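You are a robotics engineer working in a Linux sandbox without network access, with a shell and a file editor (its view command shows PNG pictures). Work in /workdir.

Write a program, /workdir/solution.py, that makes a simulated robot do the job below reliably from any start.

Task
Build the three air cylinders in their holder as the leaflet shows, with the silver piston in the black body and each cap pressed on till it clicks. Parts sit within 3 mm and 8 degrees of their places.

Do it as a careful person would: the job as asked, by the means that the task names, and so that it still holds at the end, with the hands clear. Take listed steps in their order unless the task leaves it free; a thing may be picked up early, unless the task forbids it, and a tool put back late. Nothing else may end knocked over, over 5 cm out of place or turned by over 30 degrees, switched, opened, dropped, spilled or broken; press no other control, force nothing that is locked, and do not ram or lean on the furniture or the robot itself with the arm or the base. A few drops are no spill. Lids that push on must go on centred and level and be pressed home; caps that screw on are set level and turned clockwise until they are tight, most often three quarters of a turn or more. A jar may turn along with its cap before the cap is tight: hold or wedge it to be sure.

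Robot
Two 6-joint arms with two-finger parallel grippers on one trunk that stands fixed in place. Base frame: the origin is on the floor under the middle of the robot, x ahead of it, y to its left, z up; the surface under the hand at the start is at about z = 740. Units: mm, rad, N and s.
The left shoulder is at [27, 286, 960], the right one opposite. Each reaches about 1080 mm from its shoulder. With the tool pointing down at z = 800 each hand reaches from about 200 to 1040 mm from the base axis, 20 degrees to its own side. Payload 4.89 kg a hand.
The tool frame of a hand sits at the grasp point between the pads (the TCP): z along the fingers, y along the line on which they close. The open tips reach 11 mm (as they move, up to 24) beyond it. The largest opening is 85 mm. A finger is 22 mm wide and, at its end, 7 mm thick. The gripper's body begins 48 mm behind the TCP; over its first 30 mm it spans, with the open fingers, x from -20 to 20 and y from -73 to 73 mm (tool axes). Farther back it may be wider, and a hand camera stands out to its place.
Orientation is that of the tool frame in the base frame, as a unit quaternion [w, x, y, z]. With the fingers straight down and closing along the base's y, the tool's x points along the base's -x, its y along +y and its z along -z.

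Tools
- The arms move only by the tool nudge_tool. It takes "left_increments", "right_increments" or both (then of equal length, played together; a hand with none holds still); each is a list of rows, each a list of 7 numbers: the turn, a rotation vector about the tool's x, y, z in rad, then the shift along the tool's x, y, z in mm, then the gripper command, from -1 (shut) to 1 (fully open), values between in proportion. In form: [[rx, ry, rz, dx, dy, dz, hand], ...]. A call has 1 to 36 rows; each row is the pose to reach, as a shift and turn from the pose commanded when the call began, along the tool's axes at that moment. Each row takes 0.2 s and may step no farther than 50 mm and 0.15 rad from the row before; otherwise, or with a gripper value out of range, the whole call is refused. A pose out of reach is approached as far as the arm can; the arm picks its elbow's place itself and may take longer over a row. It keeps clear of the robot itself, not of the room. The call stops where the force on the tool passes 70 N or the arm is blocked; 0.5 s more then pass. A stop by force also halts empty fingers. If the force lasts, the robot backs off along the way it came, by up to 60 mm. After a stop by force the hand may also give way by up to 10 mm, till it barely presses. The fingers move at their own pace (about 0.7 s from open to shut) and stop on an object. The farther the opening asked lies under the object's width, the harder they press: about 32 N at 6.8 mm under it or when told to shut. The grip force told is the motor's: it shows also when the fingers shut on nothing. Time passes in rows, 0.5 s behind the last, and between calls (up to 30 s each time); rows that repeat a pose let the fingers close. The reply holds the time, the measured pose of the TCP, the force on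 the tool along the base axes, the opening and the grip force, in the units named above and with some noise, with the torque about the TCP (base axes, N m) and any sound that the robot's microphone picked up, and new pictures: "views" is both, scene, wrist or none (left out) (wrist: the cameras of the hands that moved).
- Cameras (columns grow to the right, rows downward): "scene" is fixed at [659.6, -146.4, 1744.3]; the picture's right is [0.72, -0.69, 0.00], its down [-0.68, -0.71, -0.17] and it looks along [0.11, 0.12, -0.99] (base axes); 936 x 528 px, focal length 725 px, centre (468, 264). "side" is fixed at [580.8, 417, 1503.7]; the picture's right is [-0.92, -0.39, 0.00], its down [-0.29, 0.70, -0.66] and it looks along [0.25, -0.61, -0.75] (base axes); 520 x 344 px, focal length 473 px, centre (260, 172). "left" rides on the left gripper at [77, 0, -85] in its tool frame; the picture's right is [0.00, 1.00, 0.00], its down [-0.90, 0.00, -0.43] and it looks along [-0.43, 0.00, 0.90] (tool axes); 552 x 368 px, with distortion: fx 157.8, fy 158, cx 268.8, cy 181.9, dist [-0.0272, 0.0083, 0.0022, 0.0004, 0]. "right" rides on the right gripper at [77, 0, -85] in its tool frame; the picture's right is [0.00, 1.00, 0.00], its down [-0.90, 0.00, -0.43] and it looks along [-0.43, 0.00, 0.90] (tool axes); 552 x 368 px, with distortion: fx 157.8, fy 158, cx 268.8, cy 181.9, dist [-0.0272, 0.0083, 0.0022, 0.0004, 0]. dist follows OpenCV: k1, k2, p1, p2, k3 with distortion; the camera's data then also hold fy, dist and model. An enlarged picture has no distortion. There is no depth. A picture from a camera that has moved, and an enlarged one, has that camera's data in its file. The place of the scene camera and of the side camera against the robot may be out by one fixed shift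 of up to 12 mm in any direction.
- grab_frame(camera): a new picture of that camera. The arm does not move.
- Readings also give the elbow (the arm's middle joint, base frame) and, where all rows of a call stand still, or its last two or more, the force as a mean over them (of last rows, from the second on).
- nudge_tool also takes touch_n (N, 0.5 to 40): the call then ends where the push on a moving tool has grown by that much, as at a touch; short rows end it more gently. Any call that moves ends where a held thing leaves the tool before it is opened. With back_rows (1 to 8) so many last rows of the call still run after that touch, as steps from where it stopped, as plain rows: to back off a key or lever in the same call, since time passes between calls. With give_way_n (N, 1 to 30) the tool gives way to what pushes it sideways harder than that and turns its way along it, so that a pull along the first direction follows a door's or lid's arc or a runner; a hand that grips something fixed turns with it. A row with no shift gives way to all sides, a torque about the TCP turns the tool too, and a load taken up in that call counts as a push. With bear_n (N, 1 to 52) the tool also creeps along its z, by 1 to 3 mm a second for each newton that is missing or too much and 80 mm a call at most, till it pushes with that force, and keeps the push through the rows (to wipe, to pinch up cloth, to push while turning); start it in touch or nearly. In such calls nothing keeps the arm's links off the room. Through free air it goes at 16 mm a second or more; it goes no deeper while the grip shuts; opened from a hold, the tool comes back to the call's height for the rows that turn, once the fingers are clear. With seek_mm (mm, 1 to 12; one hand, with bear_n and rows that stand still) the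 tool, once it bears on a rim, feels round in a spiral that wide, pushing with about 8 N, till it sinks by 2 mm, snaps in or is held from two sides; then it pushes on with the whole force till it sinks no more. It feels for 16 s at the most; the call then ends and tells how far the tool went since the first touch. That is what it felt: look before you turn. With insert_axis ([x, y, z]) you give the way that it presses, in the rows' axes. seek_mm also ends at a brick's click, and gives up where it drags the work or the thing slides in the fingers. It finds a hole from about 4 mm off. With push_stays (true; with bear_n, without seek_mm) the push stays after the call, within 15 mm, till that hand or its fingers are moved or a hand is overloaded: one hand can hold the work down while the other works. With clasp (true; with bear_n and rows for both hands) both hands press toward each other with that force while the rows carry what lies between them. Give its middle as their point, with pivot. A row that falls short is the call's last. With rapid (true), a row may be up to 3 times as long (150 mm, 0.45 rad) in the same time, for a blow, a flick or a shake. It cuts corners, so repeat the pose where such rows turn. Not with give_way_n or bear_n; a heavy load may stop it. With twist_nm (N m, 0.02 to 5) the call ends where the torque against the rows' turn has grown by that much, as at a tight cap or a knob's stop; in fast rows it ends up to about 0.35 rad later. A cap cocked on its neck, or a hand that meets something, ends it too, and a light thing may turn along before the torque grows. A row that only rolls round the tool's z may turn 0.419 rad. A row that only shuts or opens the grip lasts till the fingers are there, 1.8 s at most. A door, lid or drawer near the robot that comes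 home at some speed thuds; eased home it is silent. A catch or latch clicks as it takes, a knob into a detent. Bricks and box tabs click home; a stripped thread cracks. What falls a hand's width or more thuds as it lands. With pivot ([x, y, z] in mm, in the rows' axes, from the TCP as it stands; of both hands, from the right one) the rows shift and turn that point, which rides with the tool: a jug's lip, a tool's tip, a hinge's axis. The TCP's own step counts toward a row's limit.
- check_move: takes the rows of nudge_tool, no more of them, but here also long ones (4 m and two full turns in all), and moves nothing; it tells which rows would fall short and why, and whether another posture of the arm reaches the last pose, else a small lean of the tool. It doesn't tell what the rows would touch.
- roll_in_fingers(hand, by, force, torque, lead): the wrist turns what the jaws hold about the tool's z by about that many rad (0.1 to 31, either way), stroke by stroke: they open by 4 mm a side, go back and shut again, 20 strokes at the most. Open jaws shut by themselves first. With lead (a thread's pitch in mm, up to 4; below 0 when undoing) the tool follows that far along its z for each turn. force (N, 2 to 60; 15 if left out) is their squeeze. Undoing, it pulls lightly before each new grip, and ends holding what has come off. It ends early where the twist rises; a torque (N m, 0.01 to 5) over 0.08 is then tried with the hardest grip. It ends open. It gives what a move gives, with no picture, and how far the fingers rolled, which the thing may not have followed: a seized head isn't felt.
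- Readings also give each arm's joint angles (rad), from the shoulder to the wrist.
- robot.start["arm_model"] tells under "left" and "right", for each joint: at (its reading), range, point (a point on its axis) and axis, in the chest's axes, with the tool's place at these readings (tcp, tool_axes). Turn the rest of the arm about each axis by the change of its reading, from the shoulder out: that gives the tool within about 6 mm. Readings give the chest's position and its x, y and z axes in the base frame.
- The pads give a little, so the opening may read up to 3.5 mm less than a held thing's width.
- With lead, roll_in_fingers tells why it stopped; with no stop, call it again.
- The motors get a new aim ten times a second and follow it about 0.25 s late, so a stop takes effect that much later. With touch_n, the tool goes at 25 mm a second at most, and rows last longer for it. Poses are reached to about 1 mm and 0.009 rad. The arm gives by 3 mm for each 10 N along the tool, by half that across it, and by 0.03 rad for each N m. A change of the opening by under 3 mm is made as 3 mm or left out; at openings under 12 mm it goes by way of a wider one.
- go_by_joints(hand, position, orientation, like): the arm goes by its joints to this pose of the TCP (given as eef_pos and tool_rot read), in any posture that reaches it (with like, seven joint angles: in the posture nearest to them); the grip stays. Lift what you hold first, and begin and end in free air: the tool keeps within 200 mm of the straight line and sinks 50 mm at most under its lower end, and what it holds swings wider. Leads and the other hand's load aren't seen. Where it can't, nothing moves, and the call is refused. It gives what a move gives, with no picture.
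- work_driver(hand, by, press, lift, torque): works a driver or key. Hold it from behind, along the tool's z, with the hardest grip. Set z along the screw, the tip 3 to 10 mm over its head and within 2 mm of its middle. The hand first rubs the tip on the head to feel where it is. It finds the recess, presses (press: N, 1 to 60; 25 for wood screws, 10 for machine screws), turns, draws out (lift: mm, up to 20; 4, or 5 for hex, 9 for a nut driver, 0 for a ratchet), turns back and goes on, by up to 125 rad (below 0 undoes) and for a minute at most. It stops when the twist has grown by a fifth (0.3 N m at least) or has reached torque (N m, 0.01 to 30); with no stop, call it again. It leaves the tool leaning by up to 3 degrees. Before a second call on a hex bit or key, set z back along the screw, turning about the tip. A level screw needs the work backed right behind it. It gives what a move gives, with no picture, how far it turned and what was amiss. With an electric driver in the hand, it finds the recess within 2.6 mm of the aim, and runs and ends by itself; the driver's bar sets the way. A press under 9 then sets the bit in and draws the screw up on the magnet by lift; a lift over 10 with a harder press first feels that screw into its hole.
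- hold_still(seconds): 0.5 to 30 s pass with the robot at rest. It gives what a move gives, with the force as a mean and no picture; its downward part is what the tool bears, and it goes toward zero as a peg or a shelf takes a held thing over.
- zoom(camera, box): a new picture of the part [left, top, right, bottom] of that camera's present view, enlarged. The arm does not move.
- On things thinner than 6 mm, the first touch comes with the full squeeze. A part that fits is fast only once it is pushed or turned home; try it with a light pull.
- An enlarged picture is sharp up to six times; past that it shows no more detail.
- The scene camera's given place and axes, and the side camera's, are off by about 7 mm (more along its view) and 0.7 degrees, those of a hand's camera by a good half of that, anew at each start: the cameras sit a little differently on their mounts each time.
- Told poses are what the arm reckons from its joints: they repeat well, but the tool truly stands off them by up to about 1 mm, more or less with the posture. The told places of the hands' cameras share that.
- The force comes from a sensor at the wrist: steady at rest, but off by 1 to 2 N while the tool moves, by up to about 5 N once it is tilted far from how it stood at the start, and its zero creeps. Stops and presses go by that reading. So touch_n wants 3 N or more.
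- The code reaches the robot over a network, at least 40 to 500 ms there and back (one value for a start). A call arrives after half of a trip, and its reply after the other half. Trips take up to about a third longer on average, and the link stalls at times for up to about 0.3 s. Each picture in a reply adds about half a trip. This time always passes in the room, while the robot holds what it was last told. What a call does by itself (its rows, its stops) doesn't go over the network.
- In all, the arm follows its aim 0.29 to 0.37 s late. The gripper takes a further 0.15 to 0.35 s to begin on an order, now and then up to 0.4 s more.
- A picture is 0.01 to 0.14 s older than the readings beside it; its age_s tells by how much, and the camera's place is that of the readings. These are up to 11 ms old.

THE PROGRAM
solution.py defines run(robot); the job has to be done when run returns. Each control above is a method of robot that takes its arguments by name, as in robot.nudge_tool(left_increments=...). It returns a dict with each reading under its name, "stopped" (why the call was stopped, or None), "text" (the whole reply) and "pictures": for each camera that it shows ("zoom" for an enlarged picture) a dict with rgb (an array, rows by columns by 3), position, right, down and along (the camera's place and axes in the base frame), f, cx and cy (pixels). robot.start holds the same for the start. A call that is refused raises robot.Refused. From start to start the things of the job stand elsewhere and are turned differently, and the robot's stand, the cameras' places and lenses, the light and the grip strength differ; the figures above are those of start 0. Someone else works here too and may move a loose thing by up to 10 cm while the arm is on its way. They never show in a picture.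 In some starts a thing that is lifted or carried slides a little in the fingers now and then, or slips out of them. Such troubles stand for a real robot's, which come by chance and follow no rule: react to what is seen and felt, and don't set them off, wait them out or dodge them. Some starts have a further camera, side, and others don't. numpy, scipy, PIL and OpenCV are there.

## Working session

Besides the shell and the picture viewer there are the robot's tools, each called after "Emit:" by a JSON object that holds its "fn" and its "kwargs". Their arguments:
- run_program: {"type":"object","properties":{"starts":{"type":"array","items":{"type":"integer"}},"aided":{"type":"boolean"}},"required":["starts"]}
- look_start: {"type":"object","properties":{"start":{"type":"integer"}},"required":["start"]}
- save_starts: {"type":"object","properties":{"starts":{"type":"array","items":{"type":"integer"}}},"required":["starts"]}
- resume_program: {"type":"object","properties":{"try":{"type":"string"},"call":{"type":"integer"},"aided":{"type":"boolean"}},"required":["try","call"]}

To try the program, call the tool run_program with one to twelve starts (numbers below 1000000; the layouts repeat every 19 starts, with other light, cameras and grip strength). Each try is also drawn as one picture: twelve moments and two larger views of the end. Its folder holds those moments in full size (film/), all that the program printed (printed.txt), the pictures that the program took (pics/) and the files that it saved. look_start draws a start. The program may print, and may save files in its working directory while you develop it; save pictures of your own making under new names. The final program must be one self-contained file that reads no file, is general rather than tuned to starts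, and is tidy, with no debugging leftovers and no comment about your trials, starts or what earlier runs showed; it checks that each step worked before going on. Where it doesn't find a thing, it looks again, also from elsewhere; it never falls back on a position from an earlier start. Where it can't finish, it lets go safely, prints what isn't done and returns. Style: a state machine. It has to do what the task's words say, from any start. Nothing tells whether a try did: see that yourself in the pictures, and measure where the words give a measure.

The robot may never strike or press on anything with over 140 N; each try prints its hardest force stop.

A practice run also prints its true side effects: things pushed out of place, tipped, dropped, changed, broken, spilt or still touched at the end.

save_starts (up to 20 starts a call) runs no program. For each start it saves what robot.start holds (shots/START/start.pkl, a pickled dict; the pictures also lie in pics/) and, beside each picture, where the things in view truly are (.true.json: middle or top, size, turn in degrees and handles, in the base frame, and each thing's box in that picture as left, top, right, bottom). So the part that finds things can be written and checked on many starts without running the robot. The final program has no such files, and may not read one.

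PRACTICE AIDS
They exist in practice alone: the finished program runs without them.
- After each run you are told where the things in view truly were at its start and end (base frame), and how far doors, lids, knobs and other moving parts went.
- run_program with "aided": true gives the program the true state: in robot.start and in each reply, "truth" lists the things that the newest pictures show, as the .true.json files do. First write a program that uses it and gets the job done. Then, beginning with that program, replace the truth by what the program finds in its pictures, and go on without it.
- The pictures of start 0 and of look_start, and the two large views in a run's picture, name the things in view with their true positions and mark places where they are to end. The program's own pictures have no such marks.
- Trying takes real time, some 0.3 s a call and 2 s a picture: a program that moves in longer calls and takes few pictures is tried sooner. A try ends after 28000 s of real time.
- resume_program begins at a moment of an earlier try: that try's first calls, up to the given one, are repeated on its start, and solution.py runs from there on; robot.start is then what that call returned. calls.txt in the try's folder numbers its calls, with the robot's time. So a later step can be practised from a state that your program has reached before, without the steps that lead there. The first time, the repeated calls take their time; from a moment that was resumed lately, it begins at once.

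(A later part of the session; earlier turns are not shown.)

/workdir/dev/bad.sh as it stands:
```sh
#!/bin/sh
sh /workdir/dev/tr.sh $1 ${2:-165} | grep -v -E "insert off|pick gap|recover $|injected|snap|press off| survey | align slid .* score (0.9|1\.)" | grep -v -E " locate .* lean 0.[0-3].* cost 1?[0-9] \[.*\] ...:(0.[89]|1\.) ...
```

Emit:
{"fn": "run_program", "kwargs": {"starts": [30,31,34], "aided": true}}

```text
start 30: the program ran to its end; ended at 992 s after 549 calls; force stops 0; side effects: none; picture: runs/008_start30/film.png
truly, at the start (base frame, mm): red cylinder body middle [753.0, -30.0, 752.0], turned -22.0 degrees; black piston middle [909.0, -246.0, 760.0], turned 27.0 degrees; return spring middle [834.0, 9.0, 748.0], turned -15.0 degrees; black cylinder body middle [900.0, -20.0, 752.0], turned 170.0 degrees; silver piston middle [702.0, 52.0, 760.0], turned 58.0 degrees; return spring middle [725.0, -211.0, 748.0], turned 43.0 degrees; silver cylinder body middle [805.0, -349.0, 752.0], turned -98.0 degrees; black piston middle [747.0, -173.0, 760.0], turned -95.0 degrees; return spring middle [752.0, -337.0, 748.0], turned 117.0 degrees; blue cylinder cap middle [720.0, 100.0, 747.0], turned -90.0 degrees; blue cylinder cap middle [1007.0, -412.0, 747.0], turned -77.0 degrees; blue cylinder cap middle [676.0, -219.0, 747.0], turned 169.0 degrees; folded teal t-shirt middle [796.0, 399.0, 792.0], turned -90.0 degrees; folded teal t-shirt middle [804.0, 399.0, 771.0], turned -89.0 degrees; folded teal t-shirt middle [792.0, 404.0, 750.0], turned -91.0 degrees
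truly, at the end (base frame, mm): red cylinder body middle [840.0, -90.0, 762.0], turned -29.0 degrees; black piston middle [840.0, -90.0, 774.0], turned 39.0 degrees; return spring middle [841.0, -160.0, 768.0], turned -84.0 degrees; black cylinder body middle [841.0, -160.0, 762.0], turned -9.0 degrees; silver piston middle [841.0, -160.0, 774.0], turned 31.0 degrees; return spring middle [840.0, -89.0, 768.0], turned 57.0 degrees; silver cylinder body middle [840.0, -230.0, 762.0], turned -91.0 degrees; black piston middle [840.0, -230.0, 774.0], turned 102.0 degrees; return spring middle [840.0, -229.0, 768.0], turned 112.0 degrees; blue cylinder cap middle [841.0, -160.0, 784.0], turned 64.0 degrees; blue cylinder cap middle [840.0, -230.0, 779.0], turned -61.0 degrees; blue cylinder cap middle [840.0, -90.0, 779.0], turned 174.0 degrees; folded teal t-shirt middle [796.0, 399.0, 792.0], turned -90.0 degrees
 -77.0), ([676.0, -219.0, 747.0], 0, 169.0)]
  796 #431 cap0 pick gap 40.0
  799 #435 cap0 align slid [-0.45 -0.21  0.21] tilt 0.1 score 0.94 goal [ 0.16 -0.66 -0.01]
  807 #437 cap0 insert off [  0.35   0.18 771.83]
      #440 ['heard: snap']
  814 #440 cap0 press off [  0.35   0.18 771.83]
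  814 #443 cap0 verify [([0.5, 0.2], 0.92), ([0.5, 0.5], 0.79), ([-0.2, -0.2], 1.13), ([0.5, 0.6], 0.96)]
  819 #444 cap1 locate right lean 0.00 yaw 0.60 cost 0 [780.  71. 744.] cca:0.83 -> PICK
  831 #448 cap1 pick gap 38.8
      INJECT drop of cap row 3 near [787.  45. 836.] lean -0.0
Setback in align: injected
  839 #454 cap1 recover 
  843 #457 cap1 survey cca:0.95 cca:0.75 | strays [782.  32.]
  860 #474 cap1 locate right lean 0.00 yaw 0.56 cost 0 [789.  41. 744.] cca:0.87 -> PICK
      truth [([789.0, 41.0, 747.0], 180, 87.0), ([1007.0, -412.0, 747.0], 0, -77.0), ([840.0, -90.0, 779.0], 0, 174.0)]
  874 #478 cap1 pick gap 39.6
  877 #482 cap1 align slid [-0.2  -0.09  0.5 ] tilt 0.0 score 0.86 goal [ 0.68  1.1  -0.09]
  885 #484 cap1 insert off [  0.21   0.01 772.15]
      #489 ['stopped in row 4 (right hand): the held thing left the tool; the commanded pose is now the measured one']
  891 #487 cap1 press off [  0.21   0.01 772.15]
Setback in press: stopped in row 4 (right hand): the held thing left the tool; the commanded pose is now the measured one
  892 #490 cap1 recover 
  909 #492 cap1 press off [  0.21   0.01 772.15]
  909 #500 cap1 verify [([0.7, 0.3], 0.93), ([1.2, 0.5], 0.91), ([0.2, 1.1], 1.11), ([2.4, 0.3], 0.87)]
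  909 #501 cap1 skip 
  915 #501 cap2 locate right lean 0.15 yaw 0.01 cost 9 [1006. -411.  748.] cca:0.94 -> PICK
  928 #505 cap2 pick gap 38.8
      INJECT drop of cap row 4 near [ 970. -375.  838.] lean 0.2
Setback in align: injected
  936 #511 cap2 recover 
  940 #514 cap2 survey cca:0.97 | strays [ 966. -377.]
  957 #531 cap2 locate right lean 0.05 yaw 0.05 cost 3 [ 972. -373.  747.] cca:0.98 -> PICK
      truth [([841.0, -160.0, 784.0], 180, 64.0), ([972.0, -374.0, 747.0], 0, -66.0), ([840.0, -90.0, 779.0], 0, 174.0)]
  967 #535 cap2 pick gap 39.6
  971 #539 cap2 align slid [-0.28 -0.05  0.24] tilt 0.1 score 0.93 goal [-0.    0.96  0.07]
  979 #541 cap2 insert off [  0.42  -0.04 771.91]
      #544 ['heard: snap']
  986 #544 cap2 press off [  0.42  -0.04 771.91]
  986 #547 cap2 verify [([0.9, 0.7], 0.91), ([0.1, 0.8], 0.87), ([0.3, 0.9], 1.1), ([0.6, 0.7], 0.97)]
  991 #548  finish 
Not done: cap of the middle cylinder.
wall 1697 cpu 268

start 31: the program ran to its end; ended at 1009 s after 519 calls; force stops 0; side effects: none; picture: runs/008_start31/film.png
truly, at the start (base frame, mm): red cylinder body middle [899.0, -124.0, 752.0], turned 148.0 degrees; black piston middle [681.0, 125.0, 760.0], turned -90.0 degrees; return spring middle [668.0, -76.0, 748.0], turned 104.0 degrees; black cylinder body middle [921.0, -22.0, 752.0], turned -177.0 degrees; silver piston middle [743.0, -101.0, 760.0], turned -48.0 degrees; return spring middle [764.0, -336.0, 748.0], turned 111.0 degrees; silver cylinder body middle [710.0, -217.0, 752.0], turned -98.0 degrees; black piston middle [943.0, -374.0, 760.0], turned -81.0 degrees; return spring middle [787.0, -256.0, 748.0], turned -10.0 degrees; blue cylinder cap middle [667.0, -9.0, 747.0], turned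 11.0 degrees; blue cylinder cap middle [913.0, -454.0, 747.0], turned -44.0 degrees; blue cylinder cap middle [686.0, -299.0, 747.0], turned 118.0 degrees; folded teal t-shirt middle [796.0, 399.0, 792.0], turned -90.0 degrees
truly, at the end (base frame, mm): red cylinder body middle [840.0, -91.0, 762.0], turned 176.0 degrees; black piston middle [840.0, -90.0, 774.0], turned -109.0 degrees; return spring middle [841.0, -231.0, 768.0], turned 87.0 degrees; black cylinder body middle [841.0, -160.0, 762.0], turned 177.0 degrees; silver piston middle [840.0, -161.0, 774.0], turned -26.0 degrees; return spring middle [840.0, -90.0, 768.0], turned 133.0 degrees; silver cylinder body middle [840.0, -231.0, 762.0], turned -100.0 degrees; black piston middle [840.0, -230.0, 774.0], turned -154.0 degrees; return spring middle [841.0, -161.0, 768.0], turned 21.0 degrees; blue cylinder cap middle [840.0, -231.0, 779.0], turned -3.0 degrees; blue cylinder cap middle [840.0, -91.0, 779.0], turned -19.0 degrees; blue cylinder cap middle [841.0, -160.0, 779.0], turned 125.0 degrees; folded teal t-shirt middle [796.0, 399.0, 792.0], turned -90.0 degrees
]
  812 #412 spring2 locate right lean 0.00 yaw 0.41 cost 0 [ 756. -120.  748.] ssp:0.95 -> PICK
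      truth [([755.0, -119.0, 748.0], 0, 96.0), ([841.0, -91.0, 768.0], 0, 135.0), ([841.0, -161.0, 768.0], 0, 21.0)]
  820 #416 spring2 pick gap 14.4
  823 #420 spring2 align slid [-0.1   0.09 -0.08] tilt 0.0 score 1.02 goal [ 0.85 -0.04  0.08]
  835 #422 spring2 insert off [  0.53   0.43 768.35]
  835 #427 spring2 verify [([0.4, -0.5], 0.91), ([0.8, -0.5], 0.82), ([0.8, -0.2], 1.02)]
  841 #428 cap0 locate right lean 0.00 yaw 0.59 cost 0 [668.  -9. 747.] cca:0.94 -> PICK
  851 #432 cap0 pick gap 39.7
      INJECT drop of cap row 7 near [776. -60. 836.] lean 0.0
Setback in align: injected
  867 #438 cap0 recover 
  871 #446 cap0 survey cca:0.88 cca:0.88 cca:0.83 | strays [769. -68.] [ 881. -119.]
  888 #461 cap0 locate right lean 0.00 yaw -0.04 cost 0 [ 913. -456.  747.] cca:0.94 -> PICK
      truth [([769.0, -57.0, 747.0], 0, 8.0), ([913.0, -454.0, 747.0], 0, -44.0), ([686.0, -299.0, 747.0], 0, 118.0)]
  902 #465 cap0 pick gap 39.0
  906 #469 cap0 align slid [-0.21  0.26  0.15] tilt 0.1 score 0.91 goal [ 0.6  -0.99 -0.06]
  914 #471 cap0 insert off [ -0.19   0.04 771.8 ]
      #474 ['heard: snap']
  921 #474 cap0 press off [ -0.19   0.04 771.8 ]
  921 #477 cap0 verify [([0.4, -0.3], 0.94), ([-0.3, -0.2], 0.84), ([-0.0, -1.0], 1.13), ([0.2, -0.4], 0.98)]
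  927 #478 cap1 locate right lean 0.00 yaw 0.19 cost 0 [ 686. -300.  747.] cca:0.93 -> PICK
  940 #482 cap1 pick gap 38.7
  943 #486 cap1 align slid [-0.15  0.03  0.21] tilt 0.1 score 0.92 goal [ 4.6  -0.35 -0.02]
  950 #488 cap1 insert off [ -0.19  -0.35 786.83]
  952 #491 cap1 align slid [-0.11 -0.06  0.15] tilt 0.1 score 0.95 goal [ 0.03 -0.6  -0.01]
  961 #493 cap1 insert off [ -0.25  -0.22 771.66]
      #497 ['heard: snap']
  967 #497 cap1 press off [ -0.25  -0.22 771.66]
  967 #500 cap1 verify [([0.8, -0.2], 0.99), ([0.0, -0.5], 0.91), ([-0.5, -0.6], 1.09), ([0.5, -0.2], 0.96)]
  972 #501 cap2 locate right lean 0.00 yaw 0.47 cost 0 [770. -58. 747.] cca:0.95 -> PICK
  985 #505 cap2 pick gap 39.0
  988 #509 cap2 align slid [-0.48  0.51  0.03] tilt 0.1 score 0.93 goal [ 0.9  -0.32 -0.  ]
  996 #511 cap2 insert off [  0.26   0.17 771.95]
      #514 ['heard: snap']
 1003 #514 cap2 press off [  0.26   0.17 771.95]
 1003 #517 cap2 verify [([0.5, -0.4], 0.93), ([0.0, -0.4], 0.84), ([0.8, -0.2], 1.02), ([0.3, -0.4], 0.98)]
 1009 #518  finish 
All three cylinders are built, and each cap clicked.
wall 1898 cpu 301

start 34: the program crashed; ended at 971 s after 523 calls; force stops 0; side effects: none; picture: runs/008_start34/film.png
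truly, at the start (base frame, mm): red cylinder body middle [734.0, 84.0, 752.0], turned 22.0 degrees; black piston middle [697.0, -114.0, 760.0], turned 27.0 degrees; return spring middle [658.0, 113.0, 748.0], turned -36.0 degrees; black cylinder body middle [777.0, -96.0, 752.0], turned 123.0 degrees; silver piston middle [976.0, 260.0, 760.0], turned -37.0 degrees; return spring middle [890.0, -90.0, 748.0], turned -113.0 degrees; silver cylinder body middle [901.0, -10.0, 752.0], turned 129.0 degrees; black piston middle [859.0, -272.0, 760.0], turned 81.0 degrees; return spring middle [891.0, -189.0, 748.0], turned -111.0 degrees; blue cylinder cap middle [763.0, -172.0, 747.0], turned -174.0 degrees; blue cylinder cap middle [781.0, -277.0, 747.0], turned -58.0 degrees; blue cylinder cap middle [645.0, 56.0, 747.0], turned 134.0 degrees
truly, at the end (base frame, mm): red cylinder body middle [841.0, 10.0, 762.0], turned 68.0 degrees; black piston middle [840.0, -130.0, 774.0], turned 51.0 degrees; return spring middle [840.0, -130.0, 768.0], turned -33.0 degrees; black cylinder body middle [840.0, -60.0, 762.0], turned 131.0 degrees; silver piston middle [840.0, -59.0, 774.0], turned 10.0 degrees; return spring middle [840.0, -59.0, 768.0], turned -82.0 degrees; silver cylinder body middle [839.0, -130.0, 762.0], turned 150.0 degrees; black piston middle [841.0, 10.0, 774.0], turned 99.0 degrees; return spring middle [841.0, 10.0, 768.0], turned -82.0 degrees; blue cylinder cap middle [841.0, 10.0, 779.0], turned -166.0 degrees; blue cylinder cap middle [840.0, -60.0, 779.0], turned -46.0 degrees; blue cylinder cap middle [696.0, -4.0, 747.0], turned -174.0 degrees; leaflet middle [1069.0, -75.0, 873.0], turned -86.0 degrees
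99 #481 cap2 pick gap 39.5
      INJECT drop of cap row 3 near [711.  23. 837.] lean 0.0
Setback in align: injected
  906 #487 cap2 recover 
  910 #490 cap2 survey cca:0.75 | strays [693.  51.] [ 801. -108.] [879. -12.]
  923 #503 cap2 locate right lean 0.60 yaw 0.60 cost 50 [682.  73. 747.] cca/179:0.90 -> PICK
      truth [([841.0, 10.0, 779.0], 0, -166.0), ([840.0, -60.0, 779.0], 0, -46.0), ([682.0, 72.0, 747.0], 180, -78.0)]
  938 #507 cap2 pick gap 39.5
  949 #511 cap2 set_down [670.   0. 760.] cca/90:0.70 yaw -0.60 lean -0.96
  956 #515 cap2 locate right lean -0.80 yaw 2.55 cost 14 [671.   1. 760.] cca/90:0.82 -> PICK
      truth [([841.0, 10.0, 779.0], 0, -166.0), ([840.0, -60.0, 779.0], 0, -46.0), ([671.0, 1.0, 760.0], 90, -124.0)]
  969 #519 cap2 pick gap 38.7
      #523 ['stopped in row 6 (right hand): the held thing left the tool; the commanded pose is now the measured one']
wall 1773 cpu 287
Traceback (most recent call last):
  File "solution.py", line 1626, in g
    out = f(s)
  File "solution.py", line 1444, in set_down
    self.put_down()
    ~~~~~~~~~~~~~^^
  File "solution.py", line 1436, in put_down
    self.travel(pose.shifted(UP * 12))
    ~~~~~~~~~~~^^^^^^^^^^^^^^^^^^^^^^^
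  File "solution.py", line 1115, in travel
    self.arm.move(start, *crossing, end, goal, step=step)
    ~~~~~~~~~~~~~^^^^^^^^^^^^^^^^^^^^^^^^^^^^^^^^^^^^^^^^
  File "solution.py", line 912, in move
    return self.play(poses + [goals[-1]], **options)
           ~~~~~~~~~^^^^^^^^^^^^^^^^^^^^^^^^^^^^^^^^
  File "solution.py", line 895, in play
    raise Setback(reply["stopped"])
<run_path>.Setback: stopped in row 6 (right hand): the held thing left the tool; the commanded pose is now the measured one

During handling of the above exception, another exception occurred:

Traceback (most recent call last):
  File "solution.py", line 1649, in run
    Job(spy).run()
    ~~~~~~~~~~~~^^
  File "solution.py", line 1030, in run
    state = getattr(self, state.name.lower())()
  File "solution.py", line 1633, in g
    if name == 'set_down': info = '%s %s yaw %.2f lean %.2f' % (s.loose[-1].centre.round(), _short(s.loose[-1]), s.arm.aim.yaw, s.arm.aim.lean)
                                                                ~~~~~~~^^^^
IndexError: list index out of range
```

```bash
cd /workdir; cat dev/tr.sh; for s in 30 31 34; do echo == $s; sh dev/bad.sh 008_start$s 125 | grep -v -E "truth|calibrate|find_holder" | head -60; done
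```

```text
#!/bin/sh
# tr.sh RUN [width] -> compact trace
sed -E "s/\"(left|right) joints allow[^\"]*\",? ?//; s/; the commanded pose is now the measured one//; s/,? ?'stops so far: [0-9]*'//" /workdir/runs/$1/printed.txt | grep -v -E "#[0-9]+ \[\]$" | cut -c1-${2:-170}
== 30
      INJECT drop of black body row 4 near [878. -67. 844.] lean 0.1
  182 #88 black body1 locate right lean -1.00 yaw 2.70 cost 57 [959. -71. 752.] bbo/180:0.93 -> PICK
  214 #97 black body1 set_down [ 669. -130.  760.] bbo/90:0.70 yaw 0.84 lean 0.57
  219 #102 black body1 locate right lean -0.80 yaw 0.84 cost 11 [ 667. -127.  761.] bbo/91:0.87 -> PICK
  247 #110 black body1 set_down [ 669. -100.  752.] bbo:0.70 yaw 0.48 lean 0.79
      INJECT drop of black piston row 3 near [ 765. -184.  857.] lean 0.0
  430 #209 black piston2 locate right lean 0.30 yaw 1.71 cost 48 [ 689. -189.  747.] bpi/99:0.77 LENGTHWISE -> PICK
  455 #217 black piston2 set_down [ 699. -130.  750.] bpi/90:0.70 yaw 0.43 lean 0.00
  460 #221 black piston2 locate right lean -0.90 yaw 2.02 cost 15 [ 698. -130.  748.] bpi/99:0.83 -> PICK
  487 #229 black piston2 set_down [ 669. -100.  760.] bpi:0.70 yaw 0.48 lean 0.83
      INJECT drop of spring row 2 near [ 751. -336.  837.] lean 0.0
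      INJECT drop of spring row 1 near [833.  10. 815.] lean 0.0
      INJECT drop of spring row 4 near [ 789. -287.  838.] lean -0.0
      INJECT drop of cap row 6 near [773.  16. 836.] lean -0.0
      INJECT drop of cap row 3 near [787.  45. 836.] lean -0.0
  877 #482 cap1 align slid [-0.2  -0.09  0.5 ] tilt 0.0 score 0.86 goal [ 0.68  1.1  -0.09]
      #489 ['stopped in row 4 (right hand): the held thing left the tool']
Setback in press: stopped in row 4 (right hand): the held thing left the tool
  909 #501 cap1 skip 
      INJECT drop of cap row 4 near [ 970. -375.  838.] lean 0.2
  991 #548  finish 
Not done: cap of the middle cylinder.
wall 1697 cpu 268
== 31
Setback in pick: the red body is no longer where it was
      INJECT drop of red body row 3 near [ 895. -166.  844.] lean 0.0
      INJECT drop of black piston row 7 near [ 900. -257.  857.] lean -0.0
  364 #170 black piston0 locate right lean 0.00 yaw -0.04 cost 45 [ 902. -229.  748.] bpi/99:0.68 LENGTHWISE -> PICK
  390 #178 black piston0 set_down [ 670. -191.  750.] bpi/90:0.70 yaw 0.36 lean 0.00
  395 #182 black piston0 locate right lean -0.90 yaw 1.93 cost 15 [ 670. -189.  748.] bpi/99:0.73 -> PICK
  422 #190 black piston0 set_down [ 670. -161.  760.] bpi:0.70 yaw 0.40 lean 0.83
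      INJECT drop of silver piston row 4 near [ 782. -125.  857.] lean -0.0
  517 #244 silver piston1 locate right lean 0.00 yaw 0.40 cost 0 [ 668. -166.  750.] uth:0.00 -> CHOOSE
  527 #248 silver piston1 locate right lean 0.60 yaw -0.83 cost 15 [ 766. -108.  746.] spi/96:0.73 -> PICK
  552 #256 silver piston1 set_down [ 670. -401.  760.] spi:0.70 yaw 0.03 lean -1.08
      INJECT drop of black piston row 5 near [ 743. -190.  857.] lean -0.0
  666 #320 spring0 locate right lean 0.00 yaw -0.04 cost 23 [ 879. -120.  750.] uth:0.00 -> CHOOSE
      INJECT drop of spring row 5 near [742. -83. 838.] lean -0.0
      INJECT drop of spring row 4 near [ 759. -124.  837.] lean 0.0
      INJECT drop of cap row 7 near [776. -60. 836.] lean 0.0
 1009 #518  finish 
All three cylinders are built, and each cap clicked.
wall 1898 cpu 301
== 34
      INJECT drop of red body row 7 near [840.  10. 844.] lean -0.0
  124 #61 black body1 align slid [-0.36  0.67  0.23] tilt -0.0 score 0.88 goal [ 0.11  0.02 -0.17]
  161 #77 silver body2 align slid [-0.11  0.77  0.53] tilt 0.0 score 0.89 goal [ 0.11 -0.03  0.07]
      #79 ['stopped in row 3 (right hand): the held thing left the tool']
Setback in insert: the silver body is not in the fingers
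      INJECT drop of black piston row 6 near [768. -52. 857.] lean -0.0
      INJECT drop of silver piston row 7 near [922. 137. 858.] lean 0.1
  302 #154 silver piston1 locate left lean -1.00 yaw -2.74 cost 58 [939. 111. 747.] spi/96:0.72 LENGTHWISE -> PICK
  329 #163 silver piston1 set_down [730.  30. 748.] spi/90:0.70 yaw -0.53 lean 0.00
  334 #168 silver piston1 locate left lean -0.80 yaw 0.99 cost 14 [730.  31. 746.] spi/96:0.71 -> PICK
      #176 ['stopped in row 18 (left hand): the held thing left the tool']
  351 #176 silver piston1 set_down [972. 124. 760.] spi:0.32 yaw -0.35 lean 0.69
Setback in set_down: stopped in row 18 (left hand): the held thing left the tool
  382 #193 silver piston1 locate right lean 0.00 yaw 0.33 cost 3 [760. -73. 750.] uth:0.00 -> CHOOSE
  391 #197 silver piston1 locate right lean -0.20 yaw -0.53 cost 87 [784.  17. 746.] spi/97:0.72 -> PICK
Setback in pick: the fingers met something on their way to the silver piston
  432 #218 silver piston1 locate right lean 0.00 yaw 0.33 cost 1 [760. -73. 750.] uth:0.00 -> CHOOSE
  439 #222 silver piston1 locate right lean 0.30 yaw 2.61 cost 72 [784.  17. 746.] spi/97:0.77 -> PICK
      #230 ['stopped in row 4 (right hand): the held thing left the tool']
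  455 #230 silver piston1 set_down [589.  60. 760.] bpi:0.31 yaw 2.61 lean 0.30
Setback in set_down: stopped in row 4 (right hand): the held thing left the tool
  486 #248 silver piston1 locate right lean 0.00 yaw -0.39 cost 42 [758.  25. 747.] spi/96:0.68 -> PICK
  510 #256 silver piston1 set_down [ 670. -180.  747.] spi/95:0.70 yaw 0.38 lean 0.02
  514 #260 silver piston1 locate right lean -0.80 yaw 0.37 cost 11 [ 670. -179.  747.] spi/96:0.78 -> PICK
  537 #268 silver piston1 set_down [ 670. -180.  760.] spi:0.70 yaw 0.38 lean 0.88
  557 #280 silver piston1 align slid [-0.01  0.81  0.54] tilt -0.2 score 0.80 goal [0.2  0.84 0.1 ]
      INJECT drop of black piston row 1 near [759. -62. 834.] lean 0.0
  638 #330 black piston2 verify [([-0.6, -0.3], 0.88), ([-0.7, -0.6], 0.78)]
      INJECT drop of spring row 7 near [772.  49. 838.] lean 0.0
  729 #386 spring1 align slid [-0.18  0.02 -0.2 ] tilt 0.0 score 0.89 goal [1.9  0.24 0.16]
      INJECT drop of cap row 3 near [670.  51. 836.] lean 0.0
      INJECT drop of cap row 3 near [711.  23. 837.] lean 0.0
  923 #503 cap2 locate right lean 0.60 yaw 0.60 cost 50 [682.  73. 747.] cca/179:0.90 -> PICK
  949 #511 cap2 set_down [670.   0. 760.] cca/90:0.70 yaw -0.60 lean -0.96
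  956 #515 cap2 locate right lean -0.80 yaw 2.55 cost 14 [671.   1. 760.] cca/90:0.82 -> PICK
      #523 ['stopped in row 6 (right hand): the held thing left the tool']
wall 1773 cpu 287
Traceback (most recent call last):
  File "solution.py", line 1626, in g
    out = f(s)
  File "solution.py", line 1444, in set_down
    self.put_down()
    ~~~~~~~~~~~~~^^
  File "solution.py", line 1436, in put_down
    self.travel(pose.shifted(UP * 12))
    ~~~~~~~~~~~^^^^^^^^^^^^^^^^^^^^^^^
  File "solution.py", line 1115, in travel
    self.arm.move(start, *crossing, end, goal, step=step)
    ~~~~~~~~~~~~~^^^^^^^^^^^^^^^^^^^^^^^^^^^^^^^^^^^^^^^^
  File "solution.py", line 912, in move
    return self.play(poses + [goals[-1]], **options)
           ~~~~~~~~~^^^^^^^^^^^^^^^^^^^^^^^^^^^^^^^^
  File "solution.py", line 895, in play
    raise Setback(reply["stopped"])
<run_path>.Setback: stopped in row 6 (right hand): the held thing left the tool

During handling of the above exception, another exception occurred:

Traceback (most recent call last):
```

```bash
cd /workdir && ls && ls src dev runs && wc -l src/*.py && cat dev/build.sh && cat dev/wrap.py && cat dev/inject.py
```

```text
dev
out
pics
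runs
shots
solution.py
src
src_v1
src_v2
start0
dev:
bad.sh
base.py
build.sh
cal0.py
core1.py
d1.py
d2.py
e1.py
e2.py
ed.py
feat.py
inject.py
lay.py
logs.py
mock.py
mock0.py
mont.py
ortho.py
pics.py
prof.py
reach.py
s1.py
s2.py
s3.py
s4.py
s5.py
s6.py
s7.py
s8.py
sheet.py
t1.py
t2.py
t3.py
t4.py
tr.sh
vis.py
wrap.py

runs:
002_start0
003_start0
004_start0
004_start1
004_start5
005_start20
005_start21
005_start22
005_start23
005_start24
005_start25
005_start26
005_start27
006_start20
006_start21
006_start24
006_start25
007_start30
007_start31
007_start32
007_start33
007_start34
007_start35
008_start30
008_start31
008_start34

src:
a_vision.py
b_arm.py
c_job.py
  704 src/a_vision.py
  226 src/b_arm.py
  668 src/c_job.py
 1598 total
#!/bin/sh
# build.sh [extra files...] -> solution.py
cd /workdir; cat src/a_vision.py src/b_arm.py src/c_job.py "$@" > solution.py


# ---- development logging
import pickle as _pk, time as _tm
np.set_printoptions(suppress=True, precision=2, linewidth=200)
class _Spy:
    def __init__(s, robot):
        s._r = robot; s.start = robot.start; s.Refused = robot.Refused; s.log = [('start', {}, s._slim(robot.start))]; s.t = 0
    def _slim(s, r):
        r = dict(r)
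        r['pictures'] = {c: {k: (cv2.imencode('.png', v)[1] if k == 'rgb' else v) for k, v in p.items()} for c, p in (r.get('pictures') or {}).items()}
        return r
    def __getattr__(s, name):
        def call(**kw):
            r = getattr(s._r, name)(**kw); s.log.append((name, kw, s._slim(r))); s.t = r.get('time', s.t)
            if name == 'nudge_tool':
                ex = [l[:150] for l in r['text'].split('\n') if not l.startswith(('left', 'right', 'chest', 'time')) and 'changed by as much' not in l]
                if ex: print('      #%d' % (len(s.log) - 1), ex)
            return r
        return call
def _short(p): return '%s%s:%.2f' % (p.kind.name[0] + p.kind.name.split()[-1][:2], '' if p.stands else '/%.0f' % np.degrees(p.tilt), p.score)
def _trace(name):
    f = getattr(Job, name)
    def g(s):
        n = len(s.robot.log); step = '%s%d' % (s.kind.name, s.seat) if s.steps else ''
        held = s.held; out = None; s.robot.job = s
        try:
            out = f(s)
        finally:
            info = ''
            if name == 'calibrate': info = [(a.correction[:3].round(1).tolist(), a.table and a.table.holder.centre[:2].round(1).tolist()) for a in s.arms]
            if name in ('survey', 'search'): info = ' '.join(_short(p) for p in s.loose if p.score > .4) + ' | strays ' + ' '.join(str(p.foot[:2].round()) for p in s.strays)
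            if name == 'locate' and s.grasp: info = '%s lean %.2f yaw %.2f cost %.0f %s %s%s -> %s' % (s.arm.side, s.grasp.lean, s.grasp.yaw, s.grasp.cost, s.grasp.part.centre.round(), _short(s.grasp.part), ' LENGTHWISE' * bool(s.grasp.is_lengthwise), out and out.name)
            if name == 'pick': info = 'gap %.1f' % s.arm.gap
            if name == 'set_down': info = '%s %s yaw %.2f lean %.2f' % (s.loose[-1].centre.round(), _short(s.loose[-1]), s.arm.aim.yaw, s.arm.aim.lean)
            if name == 'align' and s.held is not None: info = 'slid %s tilt %.1f score %.2f goal %s' % (s.held.centre - held.centre, np.degrees(np.cross(held.axis, s.held.axis)[1]), s.held.score, s.goal - at_height(s.arm.table.holder.ring(s.seat).foot, 0))
            if name in ('insert', 'press'): info = getattr(s, '_last', '')
            if name == 'verify' and step: info = [(p.foot[:2].round(1).tolist(), round(p.score, 2)) for p in s.stacks[int(step[-1])]]
            if name not in ('choose',): print('%5.0f #%d %s %s' % (s.robot.t, n, step, name), info)
        return out
    setattr(Job, name, g)
_is_in = Job.is_in
def _spy_in(s):
    s._last = 'off %s' % (in_base_frame(s.held, s.arm).foot - s.goal); return _is_in(s)
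Job.is_in = _spy_in
for _s in State:
    if _s is not State.DONE: _trace(_s.name.lower())
def run(robot):
    spy = _Spy(robot); t0 = _tm.time()
    try:
        Job(spy).run()
    finally:
        print('wall', round(_tm.time() - t0), 'cpu', round(_tm.process_time()))
        if 'is_mock' not in dir(robot): _pk.dump(spy.log, open('log.pkl', 'wb'))

# ---- development: lets parts fall on purpose, to practise the recovery
_P_DROP, _P_TILT = 0.55, 0.0
_plain_align, _plain_locate = Job.align, Job.locate
def _truth(s, kind):
    r = s.robot.log[-1][2]
    word = {'cap': 'cap', 'spring': 'spring'}.get(kind.name) or kind.name.replace(' body', ' cylinder body')
    return [(t['centre'], t.get('tilt'), t.get('yaw')) for t in r.get('truth') or [] if word in t['name']]
def _locate(s):
    try: return _plain_locate(s)
    finally:
        if getattr(s, '_dropped', None) == len(s.steps): print('      truth', _truth(s, s.kind))
def _align(s):
    if not hasattr(s, '_rng'): s._rng = np.random.default_rng(int(abs(s.robot.start['pictures']['scene']['position'][0]) * 10))
    if getattr(s, '_tried', None) != len(s.steps):
        s._tried = len(s.steps); u = s._rng.random(); arm = s.arm
        if u < _P_DROP + _P_TILT:
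            s._dropped = len(s.steps); ring = arm.table.holder.ring(s.seat)
            if u < _P_DROP:
                goal = setting_pose(s.held, at_height(ring.foot, TRAVEL_Z), arm.bearing(ring.foot)); s.goal = at_height(ring.foot, 0.0)
                a, b = s.lifted(arm.aim), s.lifted(goal)
                poses = arm.aim.steps_to(a, 30) + [s.drawn_back(s.lifted(p)) for p in a.steps_to(b, 27)]
                k = min(int(s._rng.integers(1, 8)), len(poses) - 1); poses = (poses + [poses[-1]] * 3)[:k + 3]
            else:
                spot = s.free_spots()[int(s._rng.integers(0, 6))][1]
                goal = Pose(spot, arm.bearing(spot) + s._rng.uniform(-.8, .8), s._rng.uniform(.75, 1.0))
                goal = s.lifted(goal); s.travel(goal); poses = [goal.shifted(UP * -s._rng.uniform(15, 40))] * 5; k = 2
            rows = [[*Rotation.from_matrix(arm.aim_axes.T @ p.axes).as_rotvec().tolist(), *((p.position - arm.aim.position) @ arm.aim_axes).tolist(),
                     2 * (arm.opening if i < k else s.kind.grip_width + 25) / 85 - 1] for i, p in enumerate(poses)]
            r = s.robot.nudge_tool(**{arm.side + '_increments': rows}); arm.read(r); arm.follow_aim(poses, True); arm.play([arm.aim])
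            print('      INJECT drop of', s.kind.name, 'row', k, 'near', poses[k].position.round(), 'lean %.1f' % poses[k].lean)
            raise Setback('injected')
    return _plain_align(s)
Job.align, Job.locate = _align, _locate
```

```bash
cd /workdir && sed -n 1,420p src/a_vision.py
```

```text
"""Builds three air cylinders in their holder: bodies, pistons, springs, caps.

The scene camera gives a rough map. Each hand camera is calibrated on the holder's rings and then
measures the parts on the table, in the fingers and in the holder by fitting their outlines.
Lengths are in mm, angles in rad, forces in N; places are in the base frame unless said otherwise.
"""

import functools
import itertools
import math
from dataclasses import dataclass, replace
from enum import Enum, auto

import cv2
import numpy as np
from scipy import ndimage
from scipy.optimize import least_squares
from scipy.spatial.transform import Rotation

AHEAD, LEFT, UP = np.eye(3)
TABLE_Z = 740.0
WORK_AREA = np.array([[560.0, -720.0], [1100.0, 420.0]])


# ------------------------------------------------------------------------------------ geometry

def unit(v):
    v = np.asarray(v, float)
    return v / np.maximum(np.linalg.norm(v, axis=-1, keepdims=True), 1e-9)


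def turn(rotvec):
    return Rotation.from_rotvec(rotvec).as_matrix()


def wrapped(angle):
    return (angle + math.pi) % (2 * math.pi) - math.pi


def at_height(point, z):
    return np.array([point[0], point[1], z])


def circle(count):
    angles = (np.arange(count) + 0.5) * 2 * math.pi / count
    return np.stack([np.cos(angles), np.sin(angles), 0 * angles], 1)


def grid(*axes):
    return np.stack(np.meshgrid(*axes, indexing="ij"), -1).astype(float)


def spread(radius, step):
    count = round(radius / step)
    return np.arange(-count, count + 1) * step


def tool_axes(yaw, lean=0.0):
    """Fingers down, camera behind them, their tips swung forward by lean."""
    return turn(UP * yaw) @ turn(-LEFT * lean) @ np.diag([-1.0, 1.0, -1.0])


def tip_reach(gap):
    """How far the fingertips stand beyond the TCP."""
    return float(np.interp(gap, [0, 14, 30, 40, 50, 60, 85], [24.4, 24.4, 23.5, 22.5, 21.0, 18.9, 11.2]))


def finger_boxes(gap):
    """Pads, brackets, links and housing as (low corner, high corner) in the tool frame."""
    inner, tip = gap / 2, tip_reach(gap)
    half = np.array([[(-11.5, inner - 0.8, -20), (11.5, inner + 8, tip + 0.7)],
                     [(-9, inner + 5, -40), (9, inner + 15, tip - 7)],
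                     [(-15, inner - 0.8, -70), (15, inner + 38, tip - 35)],
                     [(-25, 0, -200), (25, 75, -45)]])
    return np.concatenate([half, half * [1, -1, 1]])


# ----------------------------------------------------------------------------------- the parts

@dataclass(frozen=True, eq=False)
class Kind:
    """A round part. Heights count from its foot."""
    name: str
    paint: str
    radius: float
    height: float
    solids: tuple           # (inner radius, outer radius, from, to): what blocks the view
    rims: tuple             # (radius, height) of the circular edges
    walls: tuple            # (radius, from, to) of the cylinders that draw a silhouette
    blur: float = 0.08      # how far the edges in a picture stray from that outline
    grip_width: float = 0.0
    grip_height: float = 0.0    # lowest corner of the fingers
    entry_z: float = 0.0        # foot when it first meets its mate
    release_z: float = 0.0      # foot when the fingers can bring it no deeper
    home_z: float = 0.0         # foot in the finished cylinder
    turning_grip: float = 0.0   # where the fingers take it when it has fallen over
    lying_tilt: float = math.pi / 2


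def body_kind(paint, bore):
    return Kind(f"{paint} body", paint, 20, 25,
                solids=((16.8, 19.4, 0.5, 24.5), (bore + 1, 19.4, 0.5, 20.7), (0, 19.4, 0.6, 4)),
                rims=((20, 0.5), (20, 24.4), (16, 24.4), (bore, 20)), walls=((20, 0.5, 24.4),),
                grip_width=40, grip_height=12.5, entry_z=759, release_z=750, home_z=750, turning_grip=19)


def piston_kind(paint, head):
    return Kind(f"{paint} piston", paint, head, 40,
                solids=((0, head - 0.4, 0.4, 5.7), (0, 4.7, 5, 37), (0, 3.9, 36, 39.8)),
                rims=((head, 0.3), (head, 6), (4.1, 40)), walls=((5, 7, 37), (head, 0.5, 5.5)),
                grip_width=10, grip_height=24.5, entry_z=771, release_z=754, home_z=754, turning_grip=30,
                lying_tilt=math.pi / 2 + (head - 5) / 35)


BODIES = (body_kind("red", 10.5), body_kind("black", 8.5), body_kind("silver", 10.5))
BLACK_PISTON, SILVER_PISTON = piston_kind("black", 10), piston_kind("silver", 8)
SPRING = Kind("spring", "wire", 7.3, 16, solids=((6.3, 6.9, 1.2, 14.7),),
              rims=((7.25, 1.0), (7.25, 14.9), (6.0, 14.9)), walls=((7.2, 1, 15),), blur=0.2,
              grip_width=14.5, grip_height=6, entry_z=794, release_z=769, home_z=760, turning_grip=16)
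CAP = Kind("cap", "blue", 20, 15, solids=((6.5, 19.2, 4.3, 14.7),),
           rims=((19.8, 15), (5.8, 14.5), (20, 4), (15.8, 0.4)), walls=((20, 4, 15),),
           grip_width=40, grip_height=6, entry_z=794, release_z=772.5, home_z=771, turning_grip=16)
COILS = replace(SPRING, rims=tuple((7.0, z) for z in np.linspace(0.9, 15.1, 9)), walls=(),
                solids=((5.5, 6.7, 0.6, 15.4),))
STACK = Kind("filled ring", "", 28, 45, solids=((0, 28, 0, 36), (0, 8, 0, 45)), rims=((28, 0),), walls=())
STRAY = Kind("unknown thing", "", 15, 20, solids=((0, 15, 0, 20),), rims=((15, 0),), walls=(),
             grip_width=30, grip_height=10)
RING = Kind("ring", "silver", 27, 9, solids=((21.5, 26.5, 0, 8),), rims=((20.58, 7.6), (26.98, 8.4)), walls=())


@dataclass(eq=False)
class Part:
    kind: Kind
    foot: np.ndarray
    axis: np.ndarray = None
    score: float = 0.0

    def __post_init__(self):
        self.axis = UP if self.axis is None else unit(self.axis)

    @property
    def centre(self):
        return self.foot + self.axis * self.kind.height / 2

    @property
    def tilt(self):
        return math.atan2(math.hypot(*self.axis[:2]), self.axis[2])

    @property
    def lowest(self):
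        slope = math.sin(self.tilt)
        return min(self.foot[2] + z * self.axis[2] - radius * slope for radius, z in self.kind.rims) - 0.4

    @property
    def highest(self):
        return self.centre[2] + (self.kind.height / 2 * abs(self.axis[2]) + self.kind.radius * math.sin(self.tilt))

    @property
    def stands(self):
        return self.tilt < 0.1 and self.foot[2] < TABLE_Z + 4

    @property
    def spine(self):
        return self.foot + np.linspace(0.1, 0.9, 5)[:, None] * self.kind.height * self.axis

    def overlaps(self, other):
        """Whether the two would pass through each other by more than a little."""
        return all(b.distance(a.spine).min() < min(solid[1] for solid in a.kind.solids) - 2.5
                   for a, b in ((self, other), (other, self)))

    def width_along(self, direction):
        return self.kind.height if abs(self.axis @ direction) > 0.7 else self.kind.grip_width

    def flipped(self):
        return replace(self, foot=self.foot + self.axis * self.kind.height, axis=-self.axis)

    def resting_at(self, point):
        """A copy with its centre over the point and its lowest edge at the point's height."""
        return self.moved(point - at_height(self.centre, self.lowest))

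    def moved(self, shift=0.0, rotation=np.eye(3)):
        """A copy, turned about its centre and shifted."""
        axis = rotation @ self.axis
        return replace(self, foot=self.centre + shift - axis * self.kind.height / 2, axis=axis)

    def distance(self, points):
        """From the points to the part with its holes filled; below zero inside it."""
        offset = points - self.foot
        along = offset @ self.axis
        across = np.linalg.norm(offset - along[..., None] * self.axis, axis=-1)
        return np.min([np.maximum(across - outer, np.maximum(low - along, along - high)) - 0.5
                       for _, outer, low, high in self.kind.solids], 0)

    def hides(self, points, eye):
        start, ray = points - self.foot, unit(eye - points)
        start_z, ray_z = start @ self.axis, ray @ self.axis
        ray_z = np.where(abs(ray_z) < 1e-6, 1e-6, ray_z)
        start, ray = start - start_z[:, None] * self.axis, ray - ray_z[:, None] * self.axis
        a, b, c = (ray * ray).sum(1) + 1e-12, (start * ray).sum(1), (start * start).sum(1)
        hidden = np.zeros(len(points), bool)
        for inner, outer, low, high in self.kind.solids:
            enter, leave = np.maximum(np.sort([(low - start_z) / ray_z, (high - start_z) / ray_z], 0), 0)
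            t = np.stack([enter, leave, np.clip(-b / a, enter, leave)])
            squares = (a * t + 2 * b) * t + c
            hidden |= (leave > enter) & (squares.min(0) < outer ** 2) & (squares.max(0) > inner ** 2)
        return hidden

    def frame(self, eye):
        """Own axes as rows: toward the eye, sideways, along the part."""
        side = unit(np.cross(self.axis, eye - self.foot + 1e-3))
        return np.stack([np.cross(side, self.axis), side, self.axis])

    def outline(self, view, step, others=()):
        """The edge points that the view shows, and their normals in the picture."""
        frame = self.frame(view.position)
        eye = frame @ (view.position - self.foot)
        points, tangents = [], []
        for radius, z in self.kind.rims:
            spokes = circle(max(12, int(2 * math.pi * radius / step)))
            points.append(radius * spokes + z * UP)
            tangents.append(np.cross(UP, spokes))
        for (radius, low, high), side in itertools.product(self.kind.walls, (1, -1)):
            if eye[0] > 1.2 * radius:
                count, cosine = int((high - low) * unit(eye)[0] / step), radius / eye[0]
                heights = np.linspace(low, high, count + 2)[1:-1, None]
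                points.append(radius * np.array([cosine, side * math.sqrt(1 - cosine ** 2), 0]) + heights * UP)
                tangents.append(np.tile(UP, (count, 1)))
        points, tangents = np.vstack(points) @ frame + self.foot, np.vstack(tangents) @ frame
        seen = view.shows(points, (self, *others))
        points, tangents = points[seen], tangents[seen]
        along = unit(view.project(points + 0.1 * tangents) - view.project(points))
        return points, np.stack([along[:, 1], -along[:, 0]], 1)

    def filling(self, view):
        """Points inside the part's material that the view covers."""
        points = np.vstack([circle(12) * (inner + outer) / 2 + z * UP
                            for inner, outer, low, high in self.kind.solids
                            for z in np.linspace(low, high, 5)[1:-1]])
        points = points @ self.frame(view.position) + self.foot
        return points[view.shows(points)]


@dataclass
class Holder:
    """The plate with three rings; seat 0 is the left one."""
    x: float
    y: float
    yaw: float
    PITCH = 70.0
    FLOOR_Z = 750.0
    RIM_Z = 758.4

    @property
    def centre(self):
        return np.array([self.x, self.y, self.FLOOR_Z])

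    def ring(self, seat):
        return Part(RING, self.centre + turn(UP * self.yaw) @ LEFT * self.PITCH * (1 - seat))

    def rings(self):
        return [self.ring(seat) for seat in range(3)]

    def outside(self, points):
        """Level distance from the plate and its two screw tabs."""
        local = abs((points - self.centre) @ turn(UP * self.yaw))[..., :2]
        return np.minimum((local - [36, 112]).max(-1), (local - [14, 137]).max(-1))

    def distance(self, points):
        plate = np.maximum(self.outside(points), points[..., 2] - self.FLOOR_Z - 1)
        return np.min([plate] + [ring.distance(points) for ring in self.rings()], 0)


@dataclass
class Leaflet:
    """An A3 card that leans back, given by the middle of its lower edge."""
    x: float
    y: float
    yaw: float
    HALF_WIDTH = 210.0
    LEAN = 0.52

    @property
    def axes(self):
        """Columns: into the card, to the left, up its face."""
        return turn(UP * self.yaw) @ turn(LEFT * self.LEAN)

    def local(self, points):
        return (points - [self.x, self.y, TABLE_Z]) @ self.axes

    def distance(self, points):
        """To the card and the space behind it."""
        local = self.local(points)
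        return np.maximum(-local[..., 0], abs(local[..., 1]) - self.HALF_WIDTH)

    def hides(self, points, eye):
        points, eye = self.local(points), self.local(eye)
        crossing = eye + (points - eye) * (eye[0] / (eye[0] - points[..., :1]))
        return (points[..., 0] > 0) & (abs(crossing[..., 1]) < self.HALF_WIDTH) & (crossing[..., 2] > 0)


# -------------------------------------------------------------------------------------- vision

OPPONENT_COLOURS = np.array([[0.58, 0.58, 0.58], [1.6, -1.6, 0.0], [0.6, 0.6, -1.2]], np.float32)
FAINT_EDGE = 0.05


def sample(image, pixels):
    pixels = np.asarray(pixels, np.float32)
    if pixels.size == 0:
        return np.zeros(pixels.shape[:-1] + image.shape[2:], image.dtype)
    values = cv2.remap(image, pixels.reshape(-1, pixels.shape[-2], 2), None, cv2.INTER_LINEAR,
                       borderMode=cv2.BORDER_REPLICATE)
    return values.reshape(pixels.shape[:-1] + image.shape[2:])


def opponent(rgb):
    return np.sqrt(rgb.astype(np.float32) + 4) @ OPPONENT_COLOURS.T


def edge_tensor(image, sigma):
    """Per pixel: the edge energy, and its share in the two doubled-angle directions."""
    image = cv2.GaussianBlur(image, (0, 0), sigma)
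    gx, gy = (cv2.Sobel(image, -1, *order) * (sigma / 8) for order in ((1, 0), (0, 1)))
    return np.dstack([(gx * gx + gy * gy).sum(2), (gx * gx - gy * gy).sum(2), 2 * (gx * gy).sum(2)])


def aligned(tensor, normals):
    """Edge energy across the normals less that along them."""
    return (tensor[..., 1] * (normals[:, 0] ** 2 - normals[:, 1] ** 2)
            + tensor[..., 2] * 2 * normals[:, 0] * normals[:, 1])


def hue_of(rgb):
    return np.log((rgb[..., ::2] + 8.0) / (rgb[..., 1:2] + 8.0))


def has_hue(rgb, hue):
    return (abs(hue_of(rgb) - hue) < [0.11, 0.13]).all(-1)


class View:
    """A picture without distortion and the pose of its camera."""

    def __init__(self, picture, correction=np.zeros(6), hand=None):
        self.rgb, self.focal = picture["rgb"], picture["f"]
        self.middle = np.array([picture["cx"], picture["cy"]])
        self.told_position = np.array(picture["position"], float)
        axes = np.stack([picture["right"], picture["down"], picture["along"]], 1)
        self.told_axes = Rotation.from_matrix(axes).as_matrix()
        self.hand = hand
        self.tensors = {}
        self.grain = max(0.04, 1.3 * math.sqrt(np.percentile(self.tensor(1)[..., 0], 25)))
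        self.correct(correction)

    def correct(self, correction):
        """Applies a shift and a turn along the camera's own axes."""
        self.position = self.told_position + self.told_axes @ correction[:3]
        self.axes = self.told_axes @ turn(correction[3:])

    def project(self, points):
        local = (points - self.position) @ self.axes
        return local[..., :2] / np.maximum(local[..., 2:], 1e-3) * self.focal + self.middle

    def pixels_per_mm(self, point):
        return self.focal / ((point - self.position) @ self.axes[:, 2])

    def colours(self, points):
        return sample(self.rgb, self.project(points)).astype(np.float32)

    def tensor(self, sigma):
        sigma = max(1.0, round(sigma * 2) / 2)
        if sigma not in self.tensors:
            self.tensors[sigma] = edge_tensor(opponent(self.rgb), sigma)
        return self.tensors[sigma]

    def shows(self, points, blockers=()):
        pixels = self.project(points)
        seen = ((pixels > 2) & (pixels < np.array(self.rgb.shape[1::-1]) - 3)).all(-1)
        for blocker in blockers:
            seen &= ~blocker.hides(points, self.position)
        if self.hand is not None:
            position, axes, gap = self.hand
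            eye, rays = (self.position - position) @ axes, (points - self.position) @ axes + 1e-9
            for corners in finger_boxes(gap):
                a, b = (corners[0] - eye) / rays, (corners[1] - eye) / rays
                enter, leave = np.minimum(a, b).max(-1), np.maximum(a, b).min(-1)
                seen &= ~((enter < leave) & (enter < 1) & (leave > 0))
        return seen


def search(part, views, shifts, blur, others=(), handicap=0.0):
    """The copy of the part, among those shifted so, whose outline lies best on edges; scored -1 to 1."""
    scores = np.zeros(len(shifts)) - handicap
    for view in views:
        points, normals = part.outline(view, 1.5, others)
        if len(points) >= 12:
            tensor = view.tensor(blur * view.pixels_per_mm(part.centre))
            tensor = sample(tensor, view.project(points + shifts[:, None]))
            scores += (aligned(tensor, normals) / (tensor[..., 0] + FAINT_EDGE ** 2)).mean(1) / len(views)
    return replace(part.moved(shifts[scores.argmax()]), score=float(scores.max()))


def search_level(part, views, radius, step, others=()):
    shifts = grid(spread(radius, step), spread(radius, step), [0]).reshape(-1, 3)
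    blur = 0.3 if part.kind is COILS else step / 2
    return search(part, views, shifts, blur, others, handicap=0.04 * np.linalg.norm(shifts, axis=1) / radius)


def nearest_edges(view, points, normals, span):
    """For each outline point the edge pixel across it, within about span mm, and the edge's strength."""
    scale = view.pixels_per_mm(points.mean(0))
    steps, pixels = spread(span * scale + 1, 0.5), view.project(points)
    tensor = sample(view.tensor(1), pixels + steps[:, None, None] * normals)
    energy = np.maximum(tensor[..., 0] + aligned(tensor, normals), 0) / 2
    strength = np.sqrt(energy)
    before, here, after = strength[:-2], strength[1:-1], strength[2:]
    peaks = (here >= before) & (here > after) & (energy > 0.72 * tensor[..., 0])[1:-1]
    merit = peaks * np.sqrt(here) * np.exp(-(steps[1:-1, None] / (span * scale)) ** 2)
    best = merit.argmax(0), np.arange(len(points))
    curvature = np.minimum(before - 2 * here + after, -1e-9)[best]
```

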